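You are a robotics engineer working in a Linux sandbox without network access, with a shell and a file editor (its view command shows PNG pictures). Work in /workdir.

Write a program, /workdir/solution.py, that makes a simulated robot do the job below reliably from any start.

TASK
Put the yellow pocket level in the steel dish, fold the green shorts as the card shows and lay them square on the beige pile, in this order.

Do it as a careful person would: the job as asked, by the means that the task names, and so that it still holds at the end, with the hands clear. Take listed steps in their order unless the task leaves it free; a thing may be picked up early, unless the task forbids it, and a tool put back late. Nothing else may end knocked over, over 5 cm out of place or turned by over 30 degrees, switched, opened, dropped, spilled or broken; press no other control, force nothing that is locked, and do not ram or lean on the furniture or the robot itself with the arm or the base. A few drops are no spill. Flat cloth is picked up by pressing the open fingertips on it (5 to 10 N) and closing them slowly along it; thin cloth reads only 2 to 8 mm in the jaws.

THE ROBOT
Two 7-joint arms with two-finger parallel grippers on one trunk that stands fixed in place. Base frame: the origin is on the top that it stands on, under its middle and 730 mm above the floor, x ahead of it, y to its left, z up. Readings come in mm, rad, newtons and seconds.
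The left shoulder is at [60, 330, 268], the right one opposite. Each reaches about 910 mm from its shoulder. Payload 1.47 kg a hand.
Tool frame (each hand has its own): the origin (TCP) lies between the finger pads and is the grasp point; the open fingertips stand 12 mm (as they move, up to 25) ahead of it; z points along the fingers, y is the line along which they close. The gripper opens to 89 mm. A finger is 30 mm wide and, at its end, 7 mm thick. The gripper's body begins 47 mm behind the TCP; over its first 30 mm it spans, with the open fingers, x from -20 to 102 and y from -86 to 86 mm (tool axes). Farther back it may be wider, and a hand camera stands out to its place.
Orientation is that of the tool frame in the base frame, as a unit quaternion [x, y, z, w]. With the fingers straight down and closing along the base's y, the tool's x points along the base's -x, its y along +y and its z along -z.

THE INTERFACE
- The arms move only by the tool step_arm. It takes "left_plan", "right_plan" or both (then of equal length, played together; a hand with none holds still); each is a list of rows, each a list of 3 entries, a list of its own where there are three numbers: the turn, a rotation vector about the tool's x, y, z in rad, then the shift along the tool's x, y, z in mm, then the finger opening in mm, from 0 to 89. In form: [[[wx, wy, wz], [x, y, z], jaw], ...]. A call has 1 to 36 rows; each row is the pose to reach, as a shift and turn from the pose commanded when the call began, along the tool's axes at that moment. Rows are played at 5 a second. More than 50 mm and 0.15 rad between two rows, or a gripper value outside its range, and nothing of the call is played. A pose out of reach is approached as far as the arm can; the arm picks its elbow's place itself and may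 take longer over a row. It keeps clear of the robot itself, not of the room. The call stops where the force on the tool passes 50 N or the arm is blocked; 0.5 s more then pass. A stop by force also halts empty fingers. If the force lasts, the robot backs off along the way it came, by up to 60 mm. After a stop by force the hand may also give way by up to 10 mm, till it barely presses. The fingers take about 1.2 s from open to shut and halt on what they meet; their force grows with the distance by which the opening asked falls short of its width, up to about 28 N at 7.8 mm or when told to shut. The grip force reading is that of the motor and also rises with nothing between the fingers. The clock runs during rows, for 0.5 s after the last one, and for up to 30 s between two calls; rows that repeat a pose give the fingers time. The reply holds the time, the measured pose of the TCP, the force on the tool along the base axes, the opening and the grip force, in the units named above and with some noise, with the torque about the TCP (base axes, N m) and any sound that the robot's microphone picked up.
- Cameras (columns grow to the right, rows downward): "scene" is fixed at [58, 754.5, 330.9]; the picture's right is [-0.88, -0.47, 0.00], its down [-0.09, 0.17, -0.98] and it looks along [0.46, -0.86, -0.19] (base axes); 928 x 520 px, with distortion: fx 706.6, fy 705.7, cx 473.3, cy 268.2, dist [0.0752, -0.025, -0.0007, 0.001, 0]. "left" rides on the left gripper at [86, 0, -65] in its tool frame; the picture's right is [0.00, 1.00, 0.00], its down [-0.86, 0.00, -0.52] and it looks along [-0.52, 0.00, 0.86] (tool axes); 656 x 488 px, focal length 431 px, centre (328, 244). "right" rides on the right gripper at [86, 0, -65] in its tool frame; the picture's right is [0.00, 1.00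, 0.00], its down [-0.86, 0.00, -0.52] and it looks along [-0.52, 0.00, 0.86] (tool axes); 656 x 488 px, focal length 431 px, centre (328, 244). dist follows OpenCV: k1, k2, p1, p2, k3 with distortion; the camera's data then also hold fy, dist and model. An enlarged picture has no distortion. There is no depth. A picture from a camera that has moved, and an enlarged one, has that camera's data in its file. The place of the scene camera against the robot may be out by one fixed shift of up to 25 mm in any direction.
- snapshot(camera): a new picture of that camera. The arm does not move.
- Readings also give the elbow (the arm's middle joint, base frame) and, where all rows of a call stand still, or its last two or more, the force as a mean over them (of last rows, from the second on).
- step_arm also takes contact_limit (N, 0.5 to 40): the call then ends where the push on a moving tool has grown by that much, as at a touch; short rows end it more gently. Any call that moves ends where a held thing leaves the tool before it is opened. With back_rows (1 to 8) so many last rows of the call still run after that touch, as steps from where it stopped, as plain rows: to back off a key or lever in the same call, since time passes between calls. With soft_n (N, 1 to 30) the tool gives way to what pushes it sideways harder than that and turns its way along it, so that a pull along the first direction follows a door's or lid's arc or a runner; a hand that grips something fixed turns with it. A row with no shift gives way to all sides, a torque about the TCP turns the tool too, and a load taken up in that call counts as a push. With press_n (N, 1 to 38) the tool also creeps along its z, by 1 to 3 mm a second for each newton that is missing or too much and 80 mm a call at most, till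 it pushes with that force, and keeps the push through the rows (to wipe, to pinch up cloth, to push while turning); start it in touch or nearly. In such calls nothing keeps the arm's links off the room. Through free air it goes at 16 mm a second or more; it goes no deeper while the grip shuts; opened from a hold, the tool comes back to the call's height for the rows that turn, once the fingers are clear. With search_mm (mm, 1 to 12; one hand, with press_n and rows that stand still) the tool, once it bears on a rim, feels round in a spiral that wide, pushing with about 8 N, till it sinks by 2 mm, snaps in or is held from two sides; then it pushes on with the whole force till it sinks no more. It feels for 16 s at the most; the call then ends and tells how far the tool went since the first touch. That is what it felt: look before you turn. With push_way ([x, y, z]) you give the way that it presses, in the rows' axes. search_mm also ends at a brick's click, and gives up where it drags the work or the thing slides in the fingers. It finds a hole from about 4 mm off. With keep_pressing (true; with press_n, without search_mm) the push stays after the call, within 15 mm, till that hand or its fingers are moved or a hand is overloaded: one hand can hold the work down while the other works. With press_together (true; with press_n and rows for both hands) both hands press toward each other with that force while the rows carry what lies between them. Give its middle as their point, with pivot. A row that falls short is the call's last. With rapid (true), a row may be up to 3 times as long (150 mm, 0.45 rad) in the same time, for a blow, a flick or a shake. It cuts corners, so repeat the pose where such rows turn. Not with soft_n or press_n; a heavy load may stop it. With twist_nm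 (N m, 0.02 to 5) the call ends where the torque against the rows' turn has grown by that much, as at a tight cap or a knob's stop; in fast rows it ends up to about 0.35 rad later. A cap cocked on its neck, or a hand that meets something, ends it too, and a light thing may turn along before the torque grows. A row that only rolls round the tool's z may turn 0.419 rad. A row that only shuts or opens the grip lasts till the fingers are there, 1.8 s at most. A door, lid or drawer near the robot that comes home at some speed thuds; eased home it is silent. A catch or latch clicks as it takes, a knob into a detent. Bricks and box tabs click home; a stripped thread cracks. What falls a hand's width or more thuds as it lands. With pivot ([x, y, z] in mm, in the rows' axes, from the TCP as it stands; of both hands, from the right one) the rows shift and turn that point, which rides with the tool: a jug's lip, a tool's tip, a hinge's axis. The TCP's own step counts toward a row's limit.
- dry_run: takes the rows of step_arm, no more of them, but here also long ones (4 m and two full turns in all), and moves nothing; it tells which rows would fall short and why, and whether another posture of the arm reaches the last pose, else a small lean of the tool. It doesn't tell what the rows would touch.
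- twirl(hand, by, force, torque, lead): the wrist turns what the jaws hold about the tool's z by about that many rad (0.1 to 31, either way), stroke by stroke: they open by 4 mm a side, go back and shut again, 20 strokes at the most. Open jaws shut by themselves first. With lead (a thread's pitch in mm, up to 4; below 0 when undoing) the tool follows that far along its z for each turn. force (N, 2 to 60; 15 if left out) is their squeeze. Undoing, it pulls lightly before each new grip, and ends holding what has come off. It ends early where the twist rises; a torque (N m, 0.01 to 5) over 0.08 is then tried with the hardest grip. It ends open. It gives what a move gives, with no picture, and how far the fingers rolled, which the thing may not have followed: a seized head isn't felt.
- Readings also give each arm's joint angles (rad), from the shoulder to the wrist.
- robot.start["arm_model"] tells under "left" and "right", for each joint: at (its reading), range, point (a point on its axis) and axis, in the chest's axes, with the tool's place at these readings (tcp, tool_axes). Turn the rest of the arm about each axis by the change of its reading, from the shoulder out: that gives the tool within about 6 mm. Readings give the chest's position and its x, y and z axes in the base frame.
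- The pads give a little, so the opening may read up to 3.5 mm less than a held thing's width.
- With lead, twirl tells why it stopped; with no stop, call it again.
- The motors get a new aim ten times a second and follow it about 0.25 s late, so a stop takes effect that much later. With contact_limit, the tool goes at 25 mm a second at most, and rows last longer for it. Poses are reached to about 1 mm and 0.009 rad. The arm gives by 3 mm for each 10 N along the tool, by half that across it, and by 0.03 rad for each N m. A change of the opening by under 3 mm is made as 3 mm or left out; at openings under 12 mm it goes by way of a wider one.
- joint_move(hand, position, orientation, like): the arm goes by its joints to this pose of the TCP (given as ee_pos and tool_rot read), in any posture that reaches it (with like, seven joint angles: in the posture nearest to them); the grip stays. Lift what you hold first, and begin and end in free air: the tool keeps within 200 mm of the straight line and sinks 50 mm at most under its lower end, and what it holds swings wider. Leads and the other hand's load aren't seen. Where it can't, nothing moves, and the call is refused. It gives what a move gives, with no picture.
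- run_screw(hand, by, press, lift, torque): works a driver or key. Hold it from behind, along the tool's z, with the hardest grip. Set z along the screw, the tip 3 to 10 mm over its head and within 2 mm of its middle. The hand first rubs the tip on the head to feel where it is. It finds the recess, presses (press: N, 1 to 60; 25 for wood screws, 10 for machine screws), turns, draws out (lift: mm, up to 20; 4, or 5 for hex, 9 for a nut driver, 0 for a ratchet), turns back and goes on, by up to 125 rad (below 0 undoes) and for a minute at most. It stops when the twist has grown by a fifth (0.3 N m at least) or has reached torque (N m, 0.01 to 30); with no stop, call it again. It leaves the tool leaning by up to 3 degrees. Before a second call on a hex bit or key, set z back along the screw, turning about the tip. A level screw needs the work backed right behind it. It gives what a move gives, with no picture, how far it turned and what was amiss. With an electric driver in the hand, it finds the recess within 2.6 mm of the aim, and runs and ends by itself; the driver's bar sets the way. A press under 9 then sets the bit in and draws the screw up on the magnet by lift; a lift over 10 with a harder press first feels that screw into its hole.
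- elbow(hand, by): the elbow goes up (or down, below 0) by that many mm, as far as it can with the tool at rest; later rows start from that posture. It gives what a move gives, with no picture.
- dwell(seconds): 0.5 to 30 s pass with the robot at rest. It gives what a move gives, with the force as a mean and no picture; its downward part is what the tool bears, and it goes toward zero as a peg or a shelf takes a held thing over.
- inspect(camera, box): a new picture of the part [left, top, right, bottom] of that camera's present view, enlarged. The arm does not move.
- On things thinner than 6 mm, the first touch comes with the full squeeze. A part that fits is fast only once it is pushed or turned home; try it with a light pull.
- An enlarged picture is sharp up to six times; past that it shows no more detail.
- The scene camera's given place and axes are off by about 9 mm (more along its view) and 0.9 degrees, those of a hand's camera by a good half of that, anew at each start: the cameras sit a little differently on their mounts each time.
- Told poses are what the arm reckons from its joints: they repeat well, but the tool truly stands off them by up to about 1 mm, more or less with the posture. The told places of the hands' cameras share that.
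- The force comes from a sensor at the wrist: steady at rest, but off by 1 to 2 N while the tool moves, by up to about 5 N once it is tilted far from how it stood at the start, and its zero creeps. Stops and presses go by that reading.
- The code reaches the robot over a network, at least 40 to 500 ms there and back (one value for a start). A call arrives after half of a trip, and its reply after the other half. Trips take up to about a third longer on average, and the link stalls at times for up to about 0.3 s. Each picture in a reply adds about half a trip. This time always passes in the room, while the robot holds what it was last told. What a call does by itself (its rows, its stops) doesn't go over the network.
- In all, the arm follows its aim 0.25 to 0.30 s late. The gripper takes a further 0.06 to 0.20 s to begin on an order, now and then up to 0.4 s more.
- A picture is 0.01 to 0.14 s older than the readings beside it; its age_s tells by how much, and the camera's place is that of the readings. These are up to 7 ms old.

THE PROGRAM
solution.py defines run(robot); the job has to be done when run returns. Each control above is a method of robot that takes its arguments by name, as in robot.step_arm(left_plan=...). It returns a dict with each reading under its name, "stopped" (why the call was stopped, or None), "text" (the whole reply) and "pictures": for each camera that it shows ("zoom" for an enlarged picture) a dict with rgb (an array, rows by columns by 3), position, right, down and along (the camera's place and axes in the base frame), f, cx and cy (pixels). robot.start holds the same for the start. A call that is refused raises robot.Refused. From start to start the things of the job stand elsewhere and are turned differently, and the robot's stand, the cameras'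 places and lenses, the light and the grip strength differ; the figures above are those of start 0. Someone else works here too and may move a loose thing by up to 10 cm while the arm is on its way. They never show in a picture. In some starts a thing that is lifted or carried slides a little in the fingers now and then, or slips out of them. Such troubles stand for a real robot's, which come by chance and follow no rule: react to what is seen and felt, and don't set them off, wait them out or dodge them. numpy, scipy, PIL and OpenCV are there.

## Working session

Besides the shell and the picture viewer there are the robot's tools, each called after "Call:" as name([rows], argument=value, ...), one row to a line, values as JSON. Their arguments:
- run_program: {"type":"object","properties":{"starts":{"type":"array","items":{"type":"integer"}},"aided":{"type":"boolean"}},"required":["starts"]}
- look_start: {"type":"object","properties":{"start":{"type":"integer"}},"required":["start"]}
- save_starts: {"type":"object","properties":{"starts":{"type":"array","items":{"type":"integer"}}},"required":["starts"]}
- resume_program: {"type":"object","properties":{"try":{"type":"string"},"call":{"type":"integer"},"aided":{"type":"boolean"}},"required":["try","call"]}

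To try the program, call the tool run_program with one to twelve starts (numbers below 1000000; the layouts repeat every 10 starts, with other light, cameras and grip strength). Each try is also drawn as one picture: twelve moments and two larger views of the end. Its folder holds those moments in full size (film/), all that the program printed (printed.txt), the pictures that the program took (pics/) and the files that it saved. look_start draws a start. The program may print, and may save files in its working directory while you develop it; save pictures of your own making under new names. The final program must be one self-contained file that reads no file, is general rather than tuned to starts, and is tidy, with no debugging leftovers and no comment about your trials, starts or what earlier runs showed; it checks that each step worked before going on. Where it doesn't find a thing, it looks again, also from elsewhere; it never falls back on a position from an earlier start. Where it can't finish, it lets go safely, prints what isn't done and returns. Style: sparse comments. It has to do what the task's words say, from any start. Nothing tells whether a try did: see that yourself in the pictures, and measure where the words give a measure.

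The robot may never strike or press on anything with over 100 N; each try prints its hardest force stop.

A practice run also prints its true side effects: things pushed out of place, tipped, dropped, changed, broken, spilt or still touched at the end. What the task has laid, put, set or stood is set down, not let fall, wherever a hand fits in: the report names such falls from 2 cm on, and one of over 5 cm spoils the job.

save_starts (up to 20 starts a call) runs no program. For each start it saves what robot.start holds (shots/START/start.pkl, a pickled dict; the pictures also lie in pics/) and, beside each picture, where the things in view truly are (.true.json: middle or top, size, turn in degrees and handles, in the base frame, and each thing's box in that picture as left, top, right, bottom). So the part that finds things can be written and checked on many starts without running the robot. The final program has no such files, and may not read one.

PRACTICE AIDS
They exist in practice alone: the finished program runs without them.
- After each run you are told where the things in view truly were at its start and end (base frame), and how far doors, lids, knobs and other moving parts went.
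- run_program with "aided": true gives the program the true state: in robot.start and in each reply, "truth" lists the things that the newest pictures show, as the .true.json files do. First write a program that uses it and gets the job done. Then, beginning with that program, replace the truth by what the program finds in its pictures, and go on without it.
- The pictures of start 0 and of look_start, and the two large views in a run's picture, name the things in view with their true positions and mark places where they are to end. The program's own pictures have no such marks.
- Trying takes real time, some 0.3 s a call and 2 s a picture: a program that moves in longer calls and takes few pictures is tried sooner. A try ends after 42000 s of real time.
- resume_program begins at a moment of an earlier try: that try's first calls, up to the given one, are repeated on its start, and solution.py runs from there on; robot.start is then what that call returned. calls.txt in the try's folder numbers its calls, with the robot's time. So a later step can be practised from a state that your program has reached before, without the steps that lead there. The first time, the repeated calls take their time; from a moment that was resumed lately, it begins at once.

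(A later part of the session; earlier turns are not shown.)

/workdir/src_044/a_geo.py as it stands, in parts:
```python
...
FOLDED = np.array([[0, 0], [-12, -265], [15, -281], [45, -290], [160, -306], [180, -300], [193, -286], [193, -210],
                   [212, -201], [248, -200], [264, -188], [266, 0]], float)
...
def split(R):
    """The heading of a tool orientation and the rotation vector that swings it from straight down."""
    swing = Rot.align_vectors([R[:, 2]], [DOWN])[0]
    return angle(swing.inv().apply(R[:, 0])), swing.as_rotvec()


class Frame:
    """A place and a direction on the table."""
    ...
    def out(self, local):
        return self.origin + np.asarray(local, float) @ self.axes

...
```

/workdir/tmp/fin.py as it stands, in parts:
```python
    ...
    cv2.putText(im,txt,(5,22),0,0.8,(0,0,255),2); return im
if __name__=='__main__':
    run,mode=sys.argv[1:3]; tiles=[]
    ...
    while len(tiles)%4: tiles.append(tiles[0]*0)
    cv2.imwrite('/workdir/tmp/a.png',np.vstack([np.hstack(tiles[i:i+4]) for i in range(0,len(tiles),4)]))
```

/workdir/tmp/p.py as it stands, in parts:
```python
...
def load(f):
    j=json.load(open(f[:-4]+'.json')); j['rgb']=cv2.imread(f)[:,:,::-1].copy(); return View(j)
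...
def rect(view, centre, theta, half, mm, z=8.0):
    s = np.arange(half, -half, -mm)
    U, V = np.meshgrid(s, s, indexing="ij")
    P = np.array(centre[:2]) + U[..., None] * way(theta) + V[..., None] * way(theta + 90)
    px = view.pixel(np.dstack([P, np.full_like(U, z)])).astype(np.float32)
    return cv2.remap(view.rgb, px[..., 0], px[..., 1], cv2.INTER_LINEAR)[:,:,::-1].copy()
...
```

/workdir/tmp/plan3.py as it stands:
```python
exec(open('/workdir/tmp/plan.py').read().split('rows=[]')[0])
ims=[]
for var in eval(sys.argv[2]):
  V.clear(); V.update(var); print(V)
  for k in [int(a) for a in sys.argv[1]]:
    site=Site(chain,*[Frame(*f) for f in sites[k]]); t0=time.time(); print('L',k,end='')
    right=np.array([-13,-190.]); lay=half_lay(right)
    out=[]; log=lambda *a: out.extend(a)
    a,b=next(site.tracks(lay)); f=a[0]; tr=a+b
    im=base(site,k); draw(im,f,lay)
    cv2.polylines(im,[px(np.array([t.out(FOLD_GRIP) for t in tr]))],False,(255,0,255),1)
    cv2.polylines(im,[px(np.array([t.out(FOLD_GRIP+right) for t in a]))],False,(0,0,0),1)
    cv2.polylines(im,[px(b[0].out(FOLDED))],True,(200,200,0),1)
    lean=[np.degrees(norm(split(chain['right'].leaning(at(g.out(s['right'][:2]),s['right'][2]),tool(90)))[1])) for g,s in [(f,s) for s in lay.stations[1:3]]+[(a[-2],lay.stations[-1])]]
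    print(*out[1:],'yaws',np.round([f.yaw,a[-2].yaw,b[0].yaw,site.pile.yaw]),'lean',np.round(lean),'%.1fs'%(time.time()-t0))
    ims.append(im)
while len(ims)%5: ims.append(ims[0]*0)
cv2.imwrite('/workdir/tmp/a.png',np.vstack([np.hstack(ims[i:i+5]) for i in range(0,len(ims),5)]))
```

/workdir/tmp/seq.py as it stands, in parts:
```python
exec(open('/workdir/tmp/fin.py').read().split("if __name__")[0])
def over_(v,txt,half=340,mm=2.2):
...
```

```bash
cd /workdir && python3 tmp/fin.py 044 last; python3 tmp/plan3.py 0123456789 "[dict()]" | cut -c1-250; ls runs/044_start254; sed -n 1,400p runs/044_start254/calls.txt | tail -90 | cut -c1-170
```

```text
240 180 pile (237,416,-3.7)
    206 proud [-6.9 12.   0.8 -5.2] size [266.9 316.8] turn 2.8 miss 5.4 untidy -4.0
    225 proud [-5.6 12.3  3.7 -4.6] size [271.1 317.7] turn 3.1 miss 4.9 untidy -3.7
241 168 pile (113,773,-4.7)
241 279 pile (113,773,-4.7)
241 434 pile (113,773,-4.6)
    461 proud [-23.   -9.3   3.   -8.6] size [253.  292.1] turn 5.9 miss 9.4 untidy 1.2
    466 proud [-22.5  -9.1   2.9  -8.9] size [253.4 292. ] turn 6.1 miss 9.3 untidy 1.0
241 565 pile (74,767,6.5)
    590 proud [-12.7   1.5   9.4  -5.8] size [269.7 305.7] turn -3.7 miss 8.2 untidy -2.5
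    595 proud [-12.8   1.4   9.   -6. ] size [269.2 305.4] turn -3.6 miss 8.2 untidy -2.3
241 693 pile (53,760,15.5)
    723 proud [-20.9  -3.6   9.9  -2.2] size [261.9 304.2] turn 2.6 miss 7.3 untidy -1.1
    741 proud [-19.8  -2.7   9.4  -1.2] size [262.5 306.1] turn 3.5 miss 6.7 untidy -2.2
242 164 pile (236,671,-13.8)
    189 proud [-9.3 -7.   5.3 -0.4] size [269.  302.6] turn 0.7 miss 6.6 untidy -7.1
    209 proud [-5.5 -6.2  6.3 -2.5] size [273.8 301.2] turn 0.2 miss 5.9 untidy -8.2
243 167 pile (248,686,-7.4)
243 273 pile (249,686,-7.6)
    296 proud [-8.9 -3.7  2.1 -6. ] size [266.2 300.3] turn 1.6 miss 7.8 untidy -3.7
    315 proud [-6.8 -6.3  3.3 -4. ] size [269.5 299.7] turn 0.8 miss 6.6 untidy -6.7
244 154 pile (26,686,23.7)
244 279 pile (26,686,23.8)
    305 proud [-24.6  10.8  15.6   0.3] size [264.  321.1] turn 4.2 miss 6.6 untidy 2.6
    324 proud [-20.4  10.7  15.7   2. ] size [268.4 322.7] turn 4.5 miss 5.8 untidy -0.3
245 178 pile (187,654,18.3)
245 352 pile (187,653,18.4)
    376 proud [-23.2  17.4  14.1   5.4] size [263.9 332.8] turn 4.4 miss 6.9 untidy 5.8
    394 proud [-21.2  15.9  13.7   4.9] size [265.5 330.8] turn 4.7 miss 6.1 untidy 3.8
245 627 pile (187,654,18.3)
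    650 proud [-21.2   6.9  12.9  -8.3] size [264.7 308.6] turn -0.1 miss 5.0 untidy -0.8
    668 proud [-17.9   6.8  15.4  -8.9] size [270.5 307.9] turn 0.5 miss 3.8 untidy -0.6
246 163 pile (73,764,-8.2)
    190 proud [-6.8 22.3  3.9 -2.6] size [270.1 329.7] turn 1.3 miss 5.8 untidy 6.3
    210 proud [-6.8 21.7  3.8 -4.6] size [270.  327.1] turn 1.7 miss 5.4 untidy 5.7
246 385 pile (74,765,-8.4)
    411 proud [-2.7  9.5 15.4 -7.6] size [285.7 311.9] turn -0.4 miss 6.5 untidy -0.6
    429 proud [ -4.3   9.5  15.5 -11. ] size [284.1 308.5] turn 1.1 miss 5.9 untidy -0.5
247 166 pile (190,673,-3.9)
    191 proud [-12.3   6.4   9.4   0.4] size [270.2 316.8] turn 2.8 miss 4.7 untidy -6.6
    211 proud [-11.9   5.7   9.5   2.1] size [270.6 317.8] turn 2.7 miss 4.2 untidy -6.5
248 170 pile (240,478,0.4)
    196 proud [ -3.6 -33.2  36.1  37.6] size [305.6 314.4] turn -0.5 miss 9.0 untidy 21.6
    201 proud [ -3.  -32.1  35.9  37.4] size [306.  315.2] turn -0.6 miss 9.0 untidy 21.4
248 304 pile (239,478,0.3)
    329 proud [ -0.  -10.1  -4.4  -7.9] size [268.6 292. ] turn 1.0 miss 5.6 untidy 1.0
    348 proud [-0.6 -9.7 -6.5 -7.4] size [265.9 292.9] turn 1.4 miss 5.2 untidy 0.1
249 192 pile (145,639,9.5)
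    216 proud [ -7.6 -17.5  -1.2  12.9] size [264.2 305.4] turn 5.0 miss 6.7 untidy -3.1
    236 proud [ -6.6 -16.5  -2.7  12. ] size [263.7 305.4] turn 4.6 miss 6.3 untidy -4.0
254 164 pile (28,674,23.2)
    192 proud [-24.1  13.3  18.3  -4.2] size [267.2 319.1] turn 2.0 miss 6.7 untidy 2.3
    211 proud [-20.2  12.6  16.4  -5.5] size [269.2 317.1] turn 1.1 miss 6.3 untidy 0.4
254 322 pile (20,670,24.8)
    350 proud [27.8 21.4 55.5 -5. ] size [356.3 326.5] turn -5.1 miss 11.6 untidy 63.3
    355 proud [28.5 21.4 55.4 -4.1] size [357.  327.3] turn -13.1 miss 11.0 untidy 64.0
254 459 pile (20,671,24.7)
    486 proud [ 0.6 -2.8 15.7 22.2] size [289.3 329.4] turn -3.7 miss 7.1 untidy 6.2
    492 proud [ 0.4 -2.6 16.1 21.6] size [289.5 329. ] turn -3.3 miss 7.0 untidy 5.6
254 617 pile (-18,662,30.2)
    642 proud [-21.6   4.1   9.3   5.5] size [260.7 319.6] turn 6.2 miss 6.4 untidy -0.4
    661 proud [-19.4   2.9   8.3   5.4] size [261.9 318.3] turn 5.1 miss 6.4 untidy -2.6
258 250 pile (225,473,2.7)
    275 proud [  0.  -27.4  12.2  15.7] size [285.2 298.3] turn 0.6 miss 6.6 untidy 5.4
    294 proud [  0.2 -27.6  11.1  17.1] size [284.3 299.5] turn 1.6 miss 6.3 untidy 5.6
{}
L 0[230.7 373.8] 3 cost 2.4    track askew -0.1 pushed 0 lengths [37.5  0. ] pulls [107.8 122. ] yaws [ 3. -2. -4. -4.] lean [8. 3. 0.] 2.6s
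L 1[174.  662.6] -4 cost 12.0    track askew -0.6 pushed 9 lengths [  0.  110.1] pulls [164.7 118. ] yaws [-4. 23.  4. -5.] lean [46. 42. 24.] 2.6s
L 2[253.7 596.4] -8 cost 2.6    track askew -0.4 pushed 0 lengths [81.8  0. ] pulls [122.4 103.1] yaws [ -8. -12. -14. -14.] lean [34. 30. 21.] 2.4s
L 3[255. 624.] -8 cost 8.1    track askew -0.4 pushed 12 lengths [53.8  0. ] pulls [ 98.6 160.5] yaws [-8. 12. -8. -7.] lean [40. 36. 29.] 2.5s
L 4[163.4 641.5] -0 cost 13.0    track askew -1.8 pushed 21 lengths [69.9 70. ] pulls [117.5 141.5] yaws [-0. 36. 16. 24.] lean [46. 41. 36.] 2.6s
L 5[255.9 648.8] -7 cost 11.1    track askew -1.5 pushed 22 lengths [35.6 33.2] pulls [112.4 157.4] yaws [-7. 30. 10. 17.] lean [48. 44. 39.] 2.6s
L 6[153.7 565.7] 12 cost 7.8    track askew 0.8 pushed 0 lengths [  0.  201.8] pulls [129.3 122.4] yaws [12. 12. 10. -8.] lean [48. 43.  0.] 2.6s
L 7[256.5 628.4] -10 cost 2.8    track askew 0.1 pushed 0 lengths [77.6  0. ] pulls [148.  143.3] yaws [-10.  -2.  -4.  -4.] lean [38. 34. 19.] 2.5s
L 8[244.8 469.8] 1 cost 5.3    track askew -0.5 pushed 0 lengths [6.8 0. ] pulls [155.1 122.3] yaws [ 1.  2. -0.  0.] lean [23. 18.  0.] 2.6s
L 9[224.1 619.9] 0 cost 4.6    track askew -1.3 pushed 0 lengths [75.3  0. ] pulls [151.3 130.1] yaws [ 0. 11.  9. 10.] lean [51. 46. 14.] 2.7s
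calls.txt
film
film.png
pics
printed.txt
solution.py
311 653.6 s joint_move
312 655.0 s step_arm
313 655.2 s dry_run
314 656.5 s step_arm
315 666.1 s step_arm
316 667.7 s step_arm
317 669.1 s step_arm
318 678.9 s step_arm
319 680.4 s step_arm
320 681.8 s step_arm
321 691.2 s step_arm
322 694.7 s step_arm
323 695.1 s dry_run
324 700.3 s step_arm
325 707.0 s step_arm
326 710.9 s joint_move
327 711.2 s snapshot
328 713.8 s joint_move
329 715.2 s step_arm
330 715.4 s dry_run
331 715.6 s snapshot
332 717.3 s step_arm
333 718.7 s step_arm
334 720.0 s step_arm
335 724.4 s step_arm
336 724.9 s dry_run
337 729.2 s step_arm
338 731.5 s step_arm
339 735.7 s step_arm
340 737.7 s step_arm
341 739.0 s step_arm
342 742.5 s joint_move
343 742.7 s snapshot
344 745.5 s joint_move
345 746.9 s step_arm
346 747.1 s dry_run
347 747.3 s snapshot
348 749.0 s step_arm
349 750.4 s step_arm
350 755.6 s step_arm
351 756.1 s dry_run
352 759.9 s step_arm
353 762.2 s step_arm
354 766.4 s step_arm
355 768.6 s step_arm
356 769.9 s step_arm
357 772.8 s joint_move
358 776.2 s joint_move
359 776.4 s snapshot
360 779.4 s joint_move
361 782.9 s joint_move
362 785.0 s step_arm
363 785.3 s dry_run
364 785.5 s snapshot
365 785.8 s snapshot
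366 787.3 s step_arm
367 788.7 s step_arm
368 794.7 s step_arm
369 795.2 s dry_run
370 799.0 s step_arm
371 800.2 s step_arm
372 801.3 s step_arm
373 803.7 s step_arm
374 808.1 s step_arm
375 810.2 s step_arm
376 811.7 s step_arm
377 813.6 s joint_move
378 817.3 s joint_move
379 817.5 s snapshot
380 820.4 s joint_move
381 823.1 s joint_move
382 824.5 s step_arm
383 824.7 s dry_run
384 825.9 s step_arm
385 827.3 s step_arm
386 828.7 s step_arm
387 830.4 s step_arm
388 831.4 s step_arm
389 833.0 s step_arm
390 835.8 s joint_move
391 838.7 s joint_move
392 839.9 s step_arm
393 840.1 s dry_run
394 840.3 s snapshot
395 844.0 s joint_move
396 845.3 s step_arm
397 845.5 s dry_run
398 846.9 s step_arm
399 848.2 s step_arm
400 857.4 s step_arm
```

```bash
cd /workdir && for f in a_geo e_site f_job; do diff src_040/$f.py src/$f.py; done | cut -c1-220; grep -n "def release" -A14 src/f_job.py
```

```text
24c24
< PATIENCE = 1300.0  # seconds after which the shorts are not taken up anew
---
> PATIENCE = 1050.0  # seconds after which no new fold is begun
37,38c37,38
< FOLD_GRIP = np.array([40.0, -32.0])
< DRAG_WAY, DRAG_LENGTH = 129.0, 190.0
---
> FOLD_GRIP = np.array([45.0, -32.0])
> DRAG_WAY, DRAG_LENGTH = 131.0, 190.0
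40c40
< LAY_LAG, PUSH_LAG = 3.0, 17.0
---
> LAY_LAG, PUSH_LAG = 2.0, 19.5
29c29
<     return Lay(stations, [(470, 190), (250, 240), (60, 200), (60, -200), (250, -240), (470, -190)], both(425, 310, 30))
---
>     return Lay(stations, [(470, 190), (250, 240), (60, 200), (60, -200), (250, -240), (470, -190)], both(400, 310, 30))
180a181
>         Some pull is wanted, as it draws the outer hem corner out.
186c187
<         alone = trailing(np.tile(self.pile.out(FOLD_GRIP), (count, 1)), self.pile.yaw + askew, pulls[1], lengths[1])
---
>         alone = trailing(self.pile.out(FOLD_GRIP + np.outer(pushed > 0, [6, 0])), self.pile.yaw + askew, pulls[1], lengths[1])
189c190
<         together = [(grips, yaws + lead) for (grips, yaws), lead in zip(free + free[-1:], [*leads, LAY_LAG])]
---
>         together = [(grips, yaws + lead) for (grips, yaws), lead in zip(free + free[-1:], [*leads, LAY_LAG + 3 * (pushed > 0)])]
195a197
>         cost += over(-lengths.sum(0), -90, 40)
29a30
>         self.doubled = None  # while the legs lie on each other, the way to the waistband's loose end
197,200d197
<         self.bear(list(grips), press)
< 
<     def bear(self, hands, press, share=0.6):
<         arms = self.arms
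203c200
<             arms.play({hand: [(*arms.told[hand], arms.jaw[hand])] * 3 for hand in hands}, press_n=press)
---
>             arms.play({hand: [(*arms.told[hand], arms.jaw[hand])] * 3 for hand in grips}, press_n=press)
205c202
<             if all(arms.force(hand)[2] > share * press for hand in hands):
---
>             if all(arms.force(hand)[2] > 0.6 * press for hand in grips):
228a226,242
>     def tips_at(self, hand, grip, z):
>         """The goal that puts the fingertips at a height over a spot."""
>         R = self.arms.chain[hand].leaning(at(grip.point, z + fingertips(grip.jaw)), tool(grip.heading))
>         return {hand: (at(grip.point, z) - fingertips(grip.jaw) * R[:, 2], R, grip.jaw)}
> 
>     def nip(self, hand, grip):
>         """Catches the top layer alone, by closing the fingers a little lower each time."""
>         arms, floor = self.arms, self.site.floor(grip.point)
>         for height in (17, 13, 9, 5, 2):
>             arms.go(self.tips_at(hand, grip, floor + 50), self.tips_at(hand, grip, floor + height), hold=1)
>             arms.play({hand: self.shutting(hand)})
>             note(self, "nipped %d" % height)  #dev
>             if arms.holds(hand) and arms.gap(hand) > 2.5:
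>                 return True
>             arms.go({hand: (None, None, grip.jaw)})
>         return False
> 
239c253
<     def stroke(self, grip, shift, press, by=0.0, thick=0):
---
>     def stroke(self, grip, shift, press):
243,244c257,258
<         self.touch({hand: grip}, press, thick)
<         arms.go({hand: (arms.pos(hand) + at(shift, 0), tool(grip.heading + by))}, step=12, hold=1, **pressing(press))
---
>         self.touch({hand: grip}, press)
>         arms.go({hand: (arms.pos(hand) + at(shift, 0), tool(grip.heading))}, step=12, hold=1, **pressing(press))
260c274
<     def room_for(self, lay, frames=None):
---
>     def room_for(self, lay):
263c277
<         for frame in frames or self.site.places(lay):
---
>         for frame in self.site.places(lay):
297c311
<     def release(self, hands, jaw=44, back=60):
---
>     def release(self, hands, back=60):
299c313
<         arms.go({hand: (None, None, jaw) for hand in hands}, {hand: (arms.pos(hand) - back * arms.told[hand][1][:, 2],) for hand in hands}, step=30)
---
>         arms.go({hand: (None, None, 44) for hand in hands}, {hand: (arms.pos(hand) - back * arms.told[hand][1][:, 2],) for hand in hands}, step=30)
313,314c327,328
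<     def outline_below(self, xy, hand=None, height=680, z=6):
<         outline = shorts_in(self.look_down(xy, hand, height), z)
---
>     def outline_below(self, xy, hand, height):
>         outline = shorts_in(self.look_down(xy, hand, height))
348c362
<         outline = shorts_in(self.arms.look(hand), 5, 2000)
---
>         view = self.arms.look(hand)
350c364,366
<         seen = outline is not None and corner_near(outline, corner.point)
---
>         patches = [patch for patch in view.outlines(view.green(), self.site.floor(corner.point) + 5) if area(patch) > 2000]
>         patches.sort(key=lambda patch: norm(patch - corner.point).min())
>         seen = patches and (corner_near(patches[0], corner.point) or corner_near(patches[0], corner.point, 70))
359c375
<     def take_corner(self, hand, corner):
---
>     def take_corner(self, hand, corner, top_only=False):
361,368c377,383
<         grips = self.corner_grips(hand, self.closer_look(hand, corner))
<         self.pinch({hand: min(grips, key=lambda grip: abs(wrap(grip.heading - heading)))})
< 
<     def on_pile(self, spot, height, heading, jaw):
<         """The goal that puts the left hand's fingertips that high over a spot on the pile."""
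<         pile = self.site.pile
<         R = self.arms.chain["left"].leaning(at(pile.out(spot), PILE_TOP + height + fingertips(jaw)), tool(pile.yaw + heading))
<         return {"left": (at(pile.out(spot), PILE_TOP + height) - fingertips(jaw) * R[:, 2], R, jaw)}
---
>         grip = min(self.corner_grips(hand, self.closer_look(hand, corner)), key=lambda grip: abs(wrap(grip.heading - heading)))
>         on_pile = self.site.off_pile(grip.point) < 0
>         if (top_only or on_pile) and self.nip(hand, grip):
>             return
>         if on_pile:
>             raise Trouble("the fingers caught no cloth")
>         self.pinch({hand: grip})
371c386,388
<         return self.whole_outline(self.site.pile.out(middle(FOLDED)), PILE_TOP + 12, 560)
---
>         outline = self.whole_outline(self.site.pile.out(middle(FOLDED)), PILE_TOP + 12, 560)
>         if GHOST: return outline  #dev
>         return next(iter(self.view.outlines(self.view.clear_green(), PILE_TOP + 12)), outline)
375,386c392,399
<         arms, pile = self.arms, self.site.pile
<         corner = pile.into(outermost(self.outline_on_pile(), pile.yaw - 20).point)
<         spots = [corner + [-back, 24] for back in (14, 34, 54, 74)]
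<         spot = next((spot for spot in spots if self.site.clear(pile.out(spot))), spots[-1])
<         heading = V.get("nh", 90)
<         self.hover({"left": Grip(pile.out(spot), pile.yaw + heading, 40)}, 140)
<         for height in range(V.get("nip", 15), -1, -5):
<             arms.go(self.on_pile(spot, 50, heading, 40), self.on_pile(spot, height + 2, heading, 40), hold=1)
<             arms.play({"left": self.shutting("left")})
<             note(self, "nipped %d" % height)  #dev
<             if arms.gap("left") > 2.5:
<                 arms.go({"left": (at(pile.out(spot), 250),)}, {"left": (at(pile.out(spot - [60, 40]), 560),)}, step=40)
---
>         pile = self.site.pile
>         x, y = pile.into(outermost(self.outline_on_pile(), pile.yaw - 20).point)
>         spots = [pile.out([min(x - 14, 256) - back, y + 24]) for back in range(0, 81, 20)]
>         for spot in [spot for spot in spots if self.site.clear(spot)][:2] or spots[-1:]:
>             grip = Grip(spot, pile.yaw + 90, 40)
>             self.hover({"left": grip}, 140)
>             if self.nip("left", grip):
>                 self.arms.go({"left": (at(spot, 250),)}, {"left": (at(spot - [60, 40] @ pile.axes, 560),)}, step=40)
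389d401
<             arms.go({"left": (None, None, 40)})
392,393c404,405
<     def untangle(self, outline):
<         """Hanging by one corner brings out the next: from the waist to one hem, then to the other, and back to the waist."""
---
>     def take_up(self, outline):
>         """Takes the shorts by a corner, and tells with which hand."""
396d407
<             hand = "left"
398,402c409,418
<         else:
<             corners = [outermost(outline, direction) for direction in (0, 40, -40, 90, -90, 180)]
<             corner = next((c for c in corners if site.clear(c.point)), corners[0])
<             hand = "right" if site.strain("right", corner.point) < 12 else "left"
<             self.take_corner(hand, corner)
---
>             return "left"
>         corners = [outermost(outline, (self.doubled or 0) + direction) for direction in (0, 40, -40, -90, 90, 180)]
>         corner = min([*self.waist_of(outline), *corners], key=lambda c: (not site.clear(c.point), site.off_pile(c.point) < 0))
>         hand = "right" if site.strain("right", corner.point) < 12 else "left"
>         self.take_corner(hand, corner, self.doubled is not None)
>         return hand
> 
>     def untangle(self, hand):
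>         """Hanging by one corner brings out the next: from the waist to one hem, then to the other, and back to the waist."""
>         self.doubled = None
422c438,442
<             if x < -160 and side * y > -40 and site.clear(corner.point):
---
>             if area(outline) < 95000 and self.site.clear(corner.point):
>                 # So small a patch means that both legs have come along together.
>                 self.release([other])
>                 self.take_corner(hand, corner, True)
>             elif x < -160 and side * y > -40 and self.site.clear(corner.point):
428c448,449
<             hand = other
---
>             else:
>                 hand = other
448a470,475
>     def waist_of(self, outline):
>         """The two corners of the waistband, or none if it doesn't lie open."""
>         if self.doubled is not None or self.site.off_pile(middle(outline)) < 0:
>             return ()
>         return next(filter(None, (find_waist(outline, direction) for direction in (0, -35, 35, 180))), ())
> 
451,456c478,484
<         outline = self.whole_outline(self.shorts_at)
<         keep(self, "A", outline)  #dev
<         while self.arms.last["time_s"] < PATIENCE:
<             waist = next(filter(None, (find_waist(outline, direction) for direction in (0, -35, 35, 180))), None)
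<             if not waist or self.site.off_pile(middle(outline)) < 0 or not all(self.site.clear(grip.point) for grip in self.waist_grips(waist)):
<                 outline = self.whole_outline(self.untangle(outline))
---
>         holding = next(filter(self.arms.holds, HANDS), None)
>         outline, lays = self.whole_outline(self.untangle(holding) if holding else self.shorts_at), 0
>         keep(self, "H" if holding else "A", outline)  #dev
>         while self.arms.last["time_s"] < 1.25 * PATIENCE:
>             waist = self.waist_of(outline)
>             if not waist or lays == 2 or not all(self.site.clear(grip.point) for grip in self.waist_grips(waist)):
>                 outline, lays = self.whole_outline(self.untangle(self.take_up(outline))), 0
458a487
>             lays += 1
469c498
<                 if hems is not None and area(outline) > 155000 and widths.min() > 150:
---
>                 if hems is not None and area(outline) > 155000 and widths.min() > 178:
494c523
<                  "right": Grip(body.out([-26, 0]), body.yaw + 180, 48)}
---
>                  "right": Grip(body.out([-33, 0]), body.yaw + 180, 52)}
498a528
>         self.doubled = frame.yaw - 30
515c545
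<         slant = np.clip(13 + 0.65 * (np.ptp(FOLDED_BOX[:, 1]) + hem - np.interp(drawn, [20, 120], [4, 24])), 5, 26)
---
>         slant = np.clip(13 + 0.65 * (np.ptp(FOLDED_BOX[:, 1]) + hem - np.interp(drawn, [20, 140], [4, 30])), 5, 26)
517c547
<         right = left - [slant, max(width - V.get("rin", 50) - 26, 174)]
---
>         right = left - [slant, max(width - 76, 174)]
571a602
>         pile = self.site.pile
574c605
<         self.hover({"left": Grip(self.site.pile.out(spots[0][0]), self.site.pile.yaw, 36)}, 140)
---
>         self.hover({"left": Grip(pile.out(spots[0][0]), pile.yaw, 36)}, 140)
576c607,608
<             self.arms.go(*(self.on_pile(spot, z, 0, 36) for z in (62, 25, height)), hold=2)
---
>             over_it, near_it, on_it = (self.tips_at("left", Grip(pile.out(spot), pile.yaw, 36), PILE_TOP + z) for z in (62, 25, height))
>             self.arms.go(over_it, near_it, on_it, hold=2)
578c610
<             self.arms.go(self.on_pile(spot, 62, 0, 36))
---
>             self.arms.go(over_it)
582c614
<         slack = -2
---
>         arms, slack, held_on = self.arms, -2, False
591c623
<             except (Trouble, self.arms.robot.Refused) as why:
---
>             except (Trouble, arms.robot.Refused) as why:
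594,595c626,630
<                 self.let_go()
<             if self.arms.last["time_s"] > PATIENCE:
---
>                 # Shorts that still hang from one hand are untangled from there, but not twice running.
>                 held_on = not held_on and [arms.pos(hand)[2] > 120 for hand in HANDS if arms.holds(hand)] == [True]
>                 if not held_on:
>                     self.let_go()
>             if arms.last["time_s"] > PATIENCE:
311:    def release(self, hands, back=60):
312-        arms = self.arms
313-        arms.go({hand: (None, None, 44) for hand in hands}, {hand: (arms.pos(hand) - back * arms.told[hand][1][:, 2],) for hand in hands}, step=30)
314-
315-    def let_go(self):
316-        """Sets down whatever the hands hold, over free table, and lifts them."""
317-        arms = self.arms
318-        holding = [hand for hand in HANDS if arms.holds(hand)]
319-        if holding and self.site and any(arms.pos(hand)[2] > 120 for hand in holding):
320-            with suppress(Trouble):
321-                self.travel({})
322-                self.carry(self.room_for(loose_lay(holding)), loose_lay(holding).stations, 30)
323-        if holding:
324-            self.release(holding)
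325-        arms.go({hand: (at(arms.pos(hand), max(arms.pos(hand)[2], SAFE)), None, OPEN) for hand in HANDS})
```

```bash
cd /workdir && for s in 241 249 254 258 244; do echo == $s; cat runs/044_start$s/printed.txt | cut -c1-200 | head -30; done; ls runs/044_start249/film; ls runs/044_start249/pics | tr '\n' ' ' | cut -c1-1500
```

```text
== 241
Setback with the shorts: the legs don't lie on each other
Setback with the shorts: the legs don't lie on each other
Setback with the shorts: the shorts don't lie neatly on the pile
Setback with the shorts: the shorts don't lie neatly on the pile
== 249
== 254
Setback with the shorts: the shorts don't lie neatly on the pile
Setback with the shorts: the shorts don't lie neatly on the pile
Setback with the shorts: the shorts don't lie neatly on the pile
== 258
Setback with the shorts: the shorts don't lie neatly on the pile
Setback with the shorts: a grip is too near the wall
Setback with the shorts: a grip is too near the wall
Setback with the shorts: a grip is too near the wall
Setback with the shorts: a grip is too near the wall
Setback with the shorts: a grip is too near the wall
Setback with the shorts: a grip is too near the wall
Setback with the shorts: a grip is too near the wall
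Setback with the shorts: a grip is too near the wall
Setback with the shorts: a grip is too near the wall
Setback with the shorts: a grip is too near the wall
Setback with the shorts: a grip is too near the wall
Setback with the shorts: a grip is too near the wall
Setback with the shorts: a grip is too near the wall
Setback with the shorts: a grip is too near the wall
Setback with the shorts: a grip is too near the wall
Setback with the shorts: a grip is too near the wall
Setback with the shorts: a grip is too near the wall
Setback with the shorts: a grip is too near the wall
Setback with the shorts: a grip is too near the wall
Not done: the shorts are not folded neatly on the pile
== 244
Setback with the shorts: the legs don't lie on each other
00_0s.png
01_28s.png
02_45s.png
03_68s.png
04_97s.png
05_117s.png
06_156s.png
07_186s.png
08_238s.png
09_299s.png
10_360s.png
11_438s.png
000_left.json 000_left.png 000_right.json 000_right.png 000_scene.json 000_scene.png 005_right.json 005_right.png 009_left.json 009_left.png 011_left.json 011_left.png 014_left.json 014_left.png 017_left.json 017_left.png 021_right.json 021_right.png 023_right.json 023_right.png 026_right.json 026_right.png 032_right.json 032_right.png 048_right.json 048_right.png 052_left.json 052_left.png 059_right.json 059_right.png 068_left.json 068_left.png 073_left.json 073_left.png 087_right.json 087_right.png 092_right.json 092_right.png 107_left.json 107_left.png 112_right.json 112_right.png 127_left.json 127_left.png 131_left.json 131_left.png 144_right.json 144_right.png 150_left.json 150_left.png 155_left.json 155_left.png 156_right.json 156_right.png 173_left.json 173_left.png 192_left.json 192_left.png 194_left.json 194_left.png 216_left.json 216_left.png 236_left.json 236_left.png 239_right.json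 239_right.png 
```

```bash
cd /workdir && cat > tmp/pd.py <<'EOF'
exec(open('/workdir/tmp/fin.py').read().split("if __name__")[0])
def t(s,n,pile):
    v=load(f'/workdir/runs/044_start{s}/pics/{n}_left.png'); pile=Frame(pile[:2],pile[2])
    im=rect(v,pile.out([130,-150]),pile.yaw,250,1.25,32)
    cv2.polylines(im,[((250-(FOLDED-[130,-150])[:,::-1])/1.25).round().astype(np.int32)],True,(255,80,0),1)
    cv2.putText(im,f'{s} {n}',(5,22),0,0.7,(0,0,255),2); return im
a=(113,773,-4.7);b=(145,639,9.5);c=(28,674,23.2)
T=[t(241,n,a) for n in (434,461,565,590)]+[t(241,693,a),t(241,723,a),t(249,192,b),t(249,216,b)]+[t(254,n,c) for n in (164,192,322,350)]+[t(254,n,c) for n in (459,486,617,642)]
cv2.imwrite('/workdir/tmp/a.png',np.vstack([np.hstack(T[i:i+4]) for i in range(0,16,4)]))
EOF
python3 tmp/pd.py
```

```text
(no output)
```

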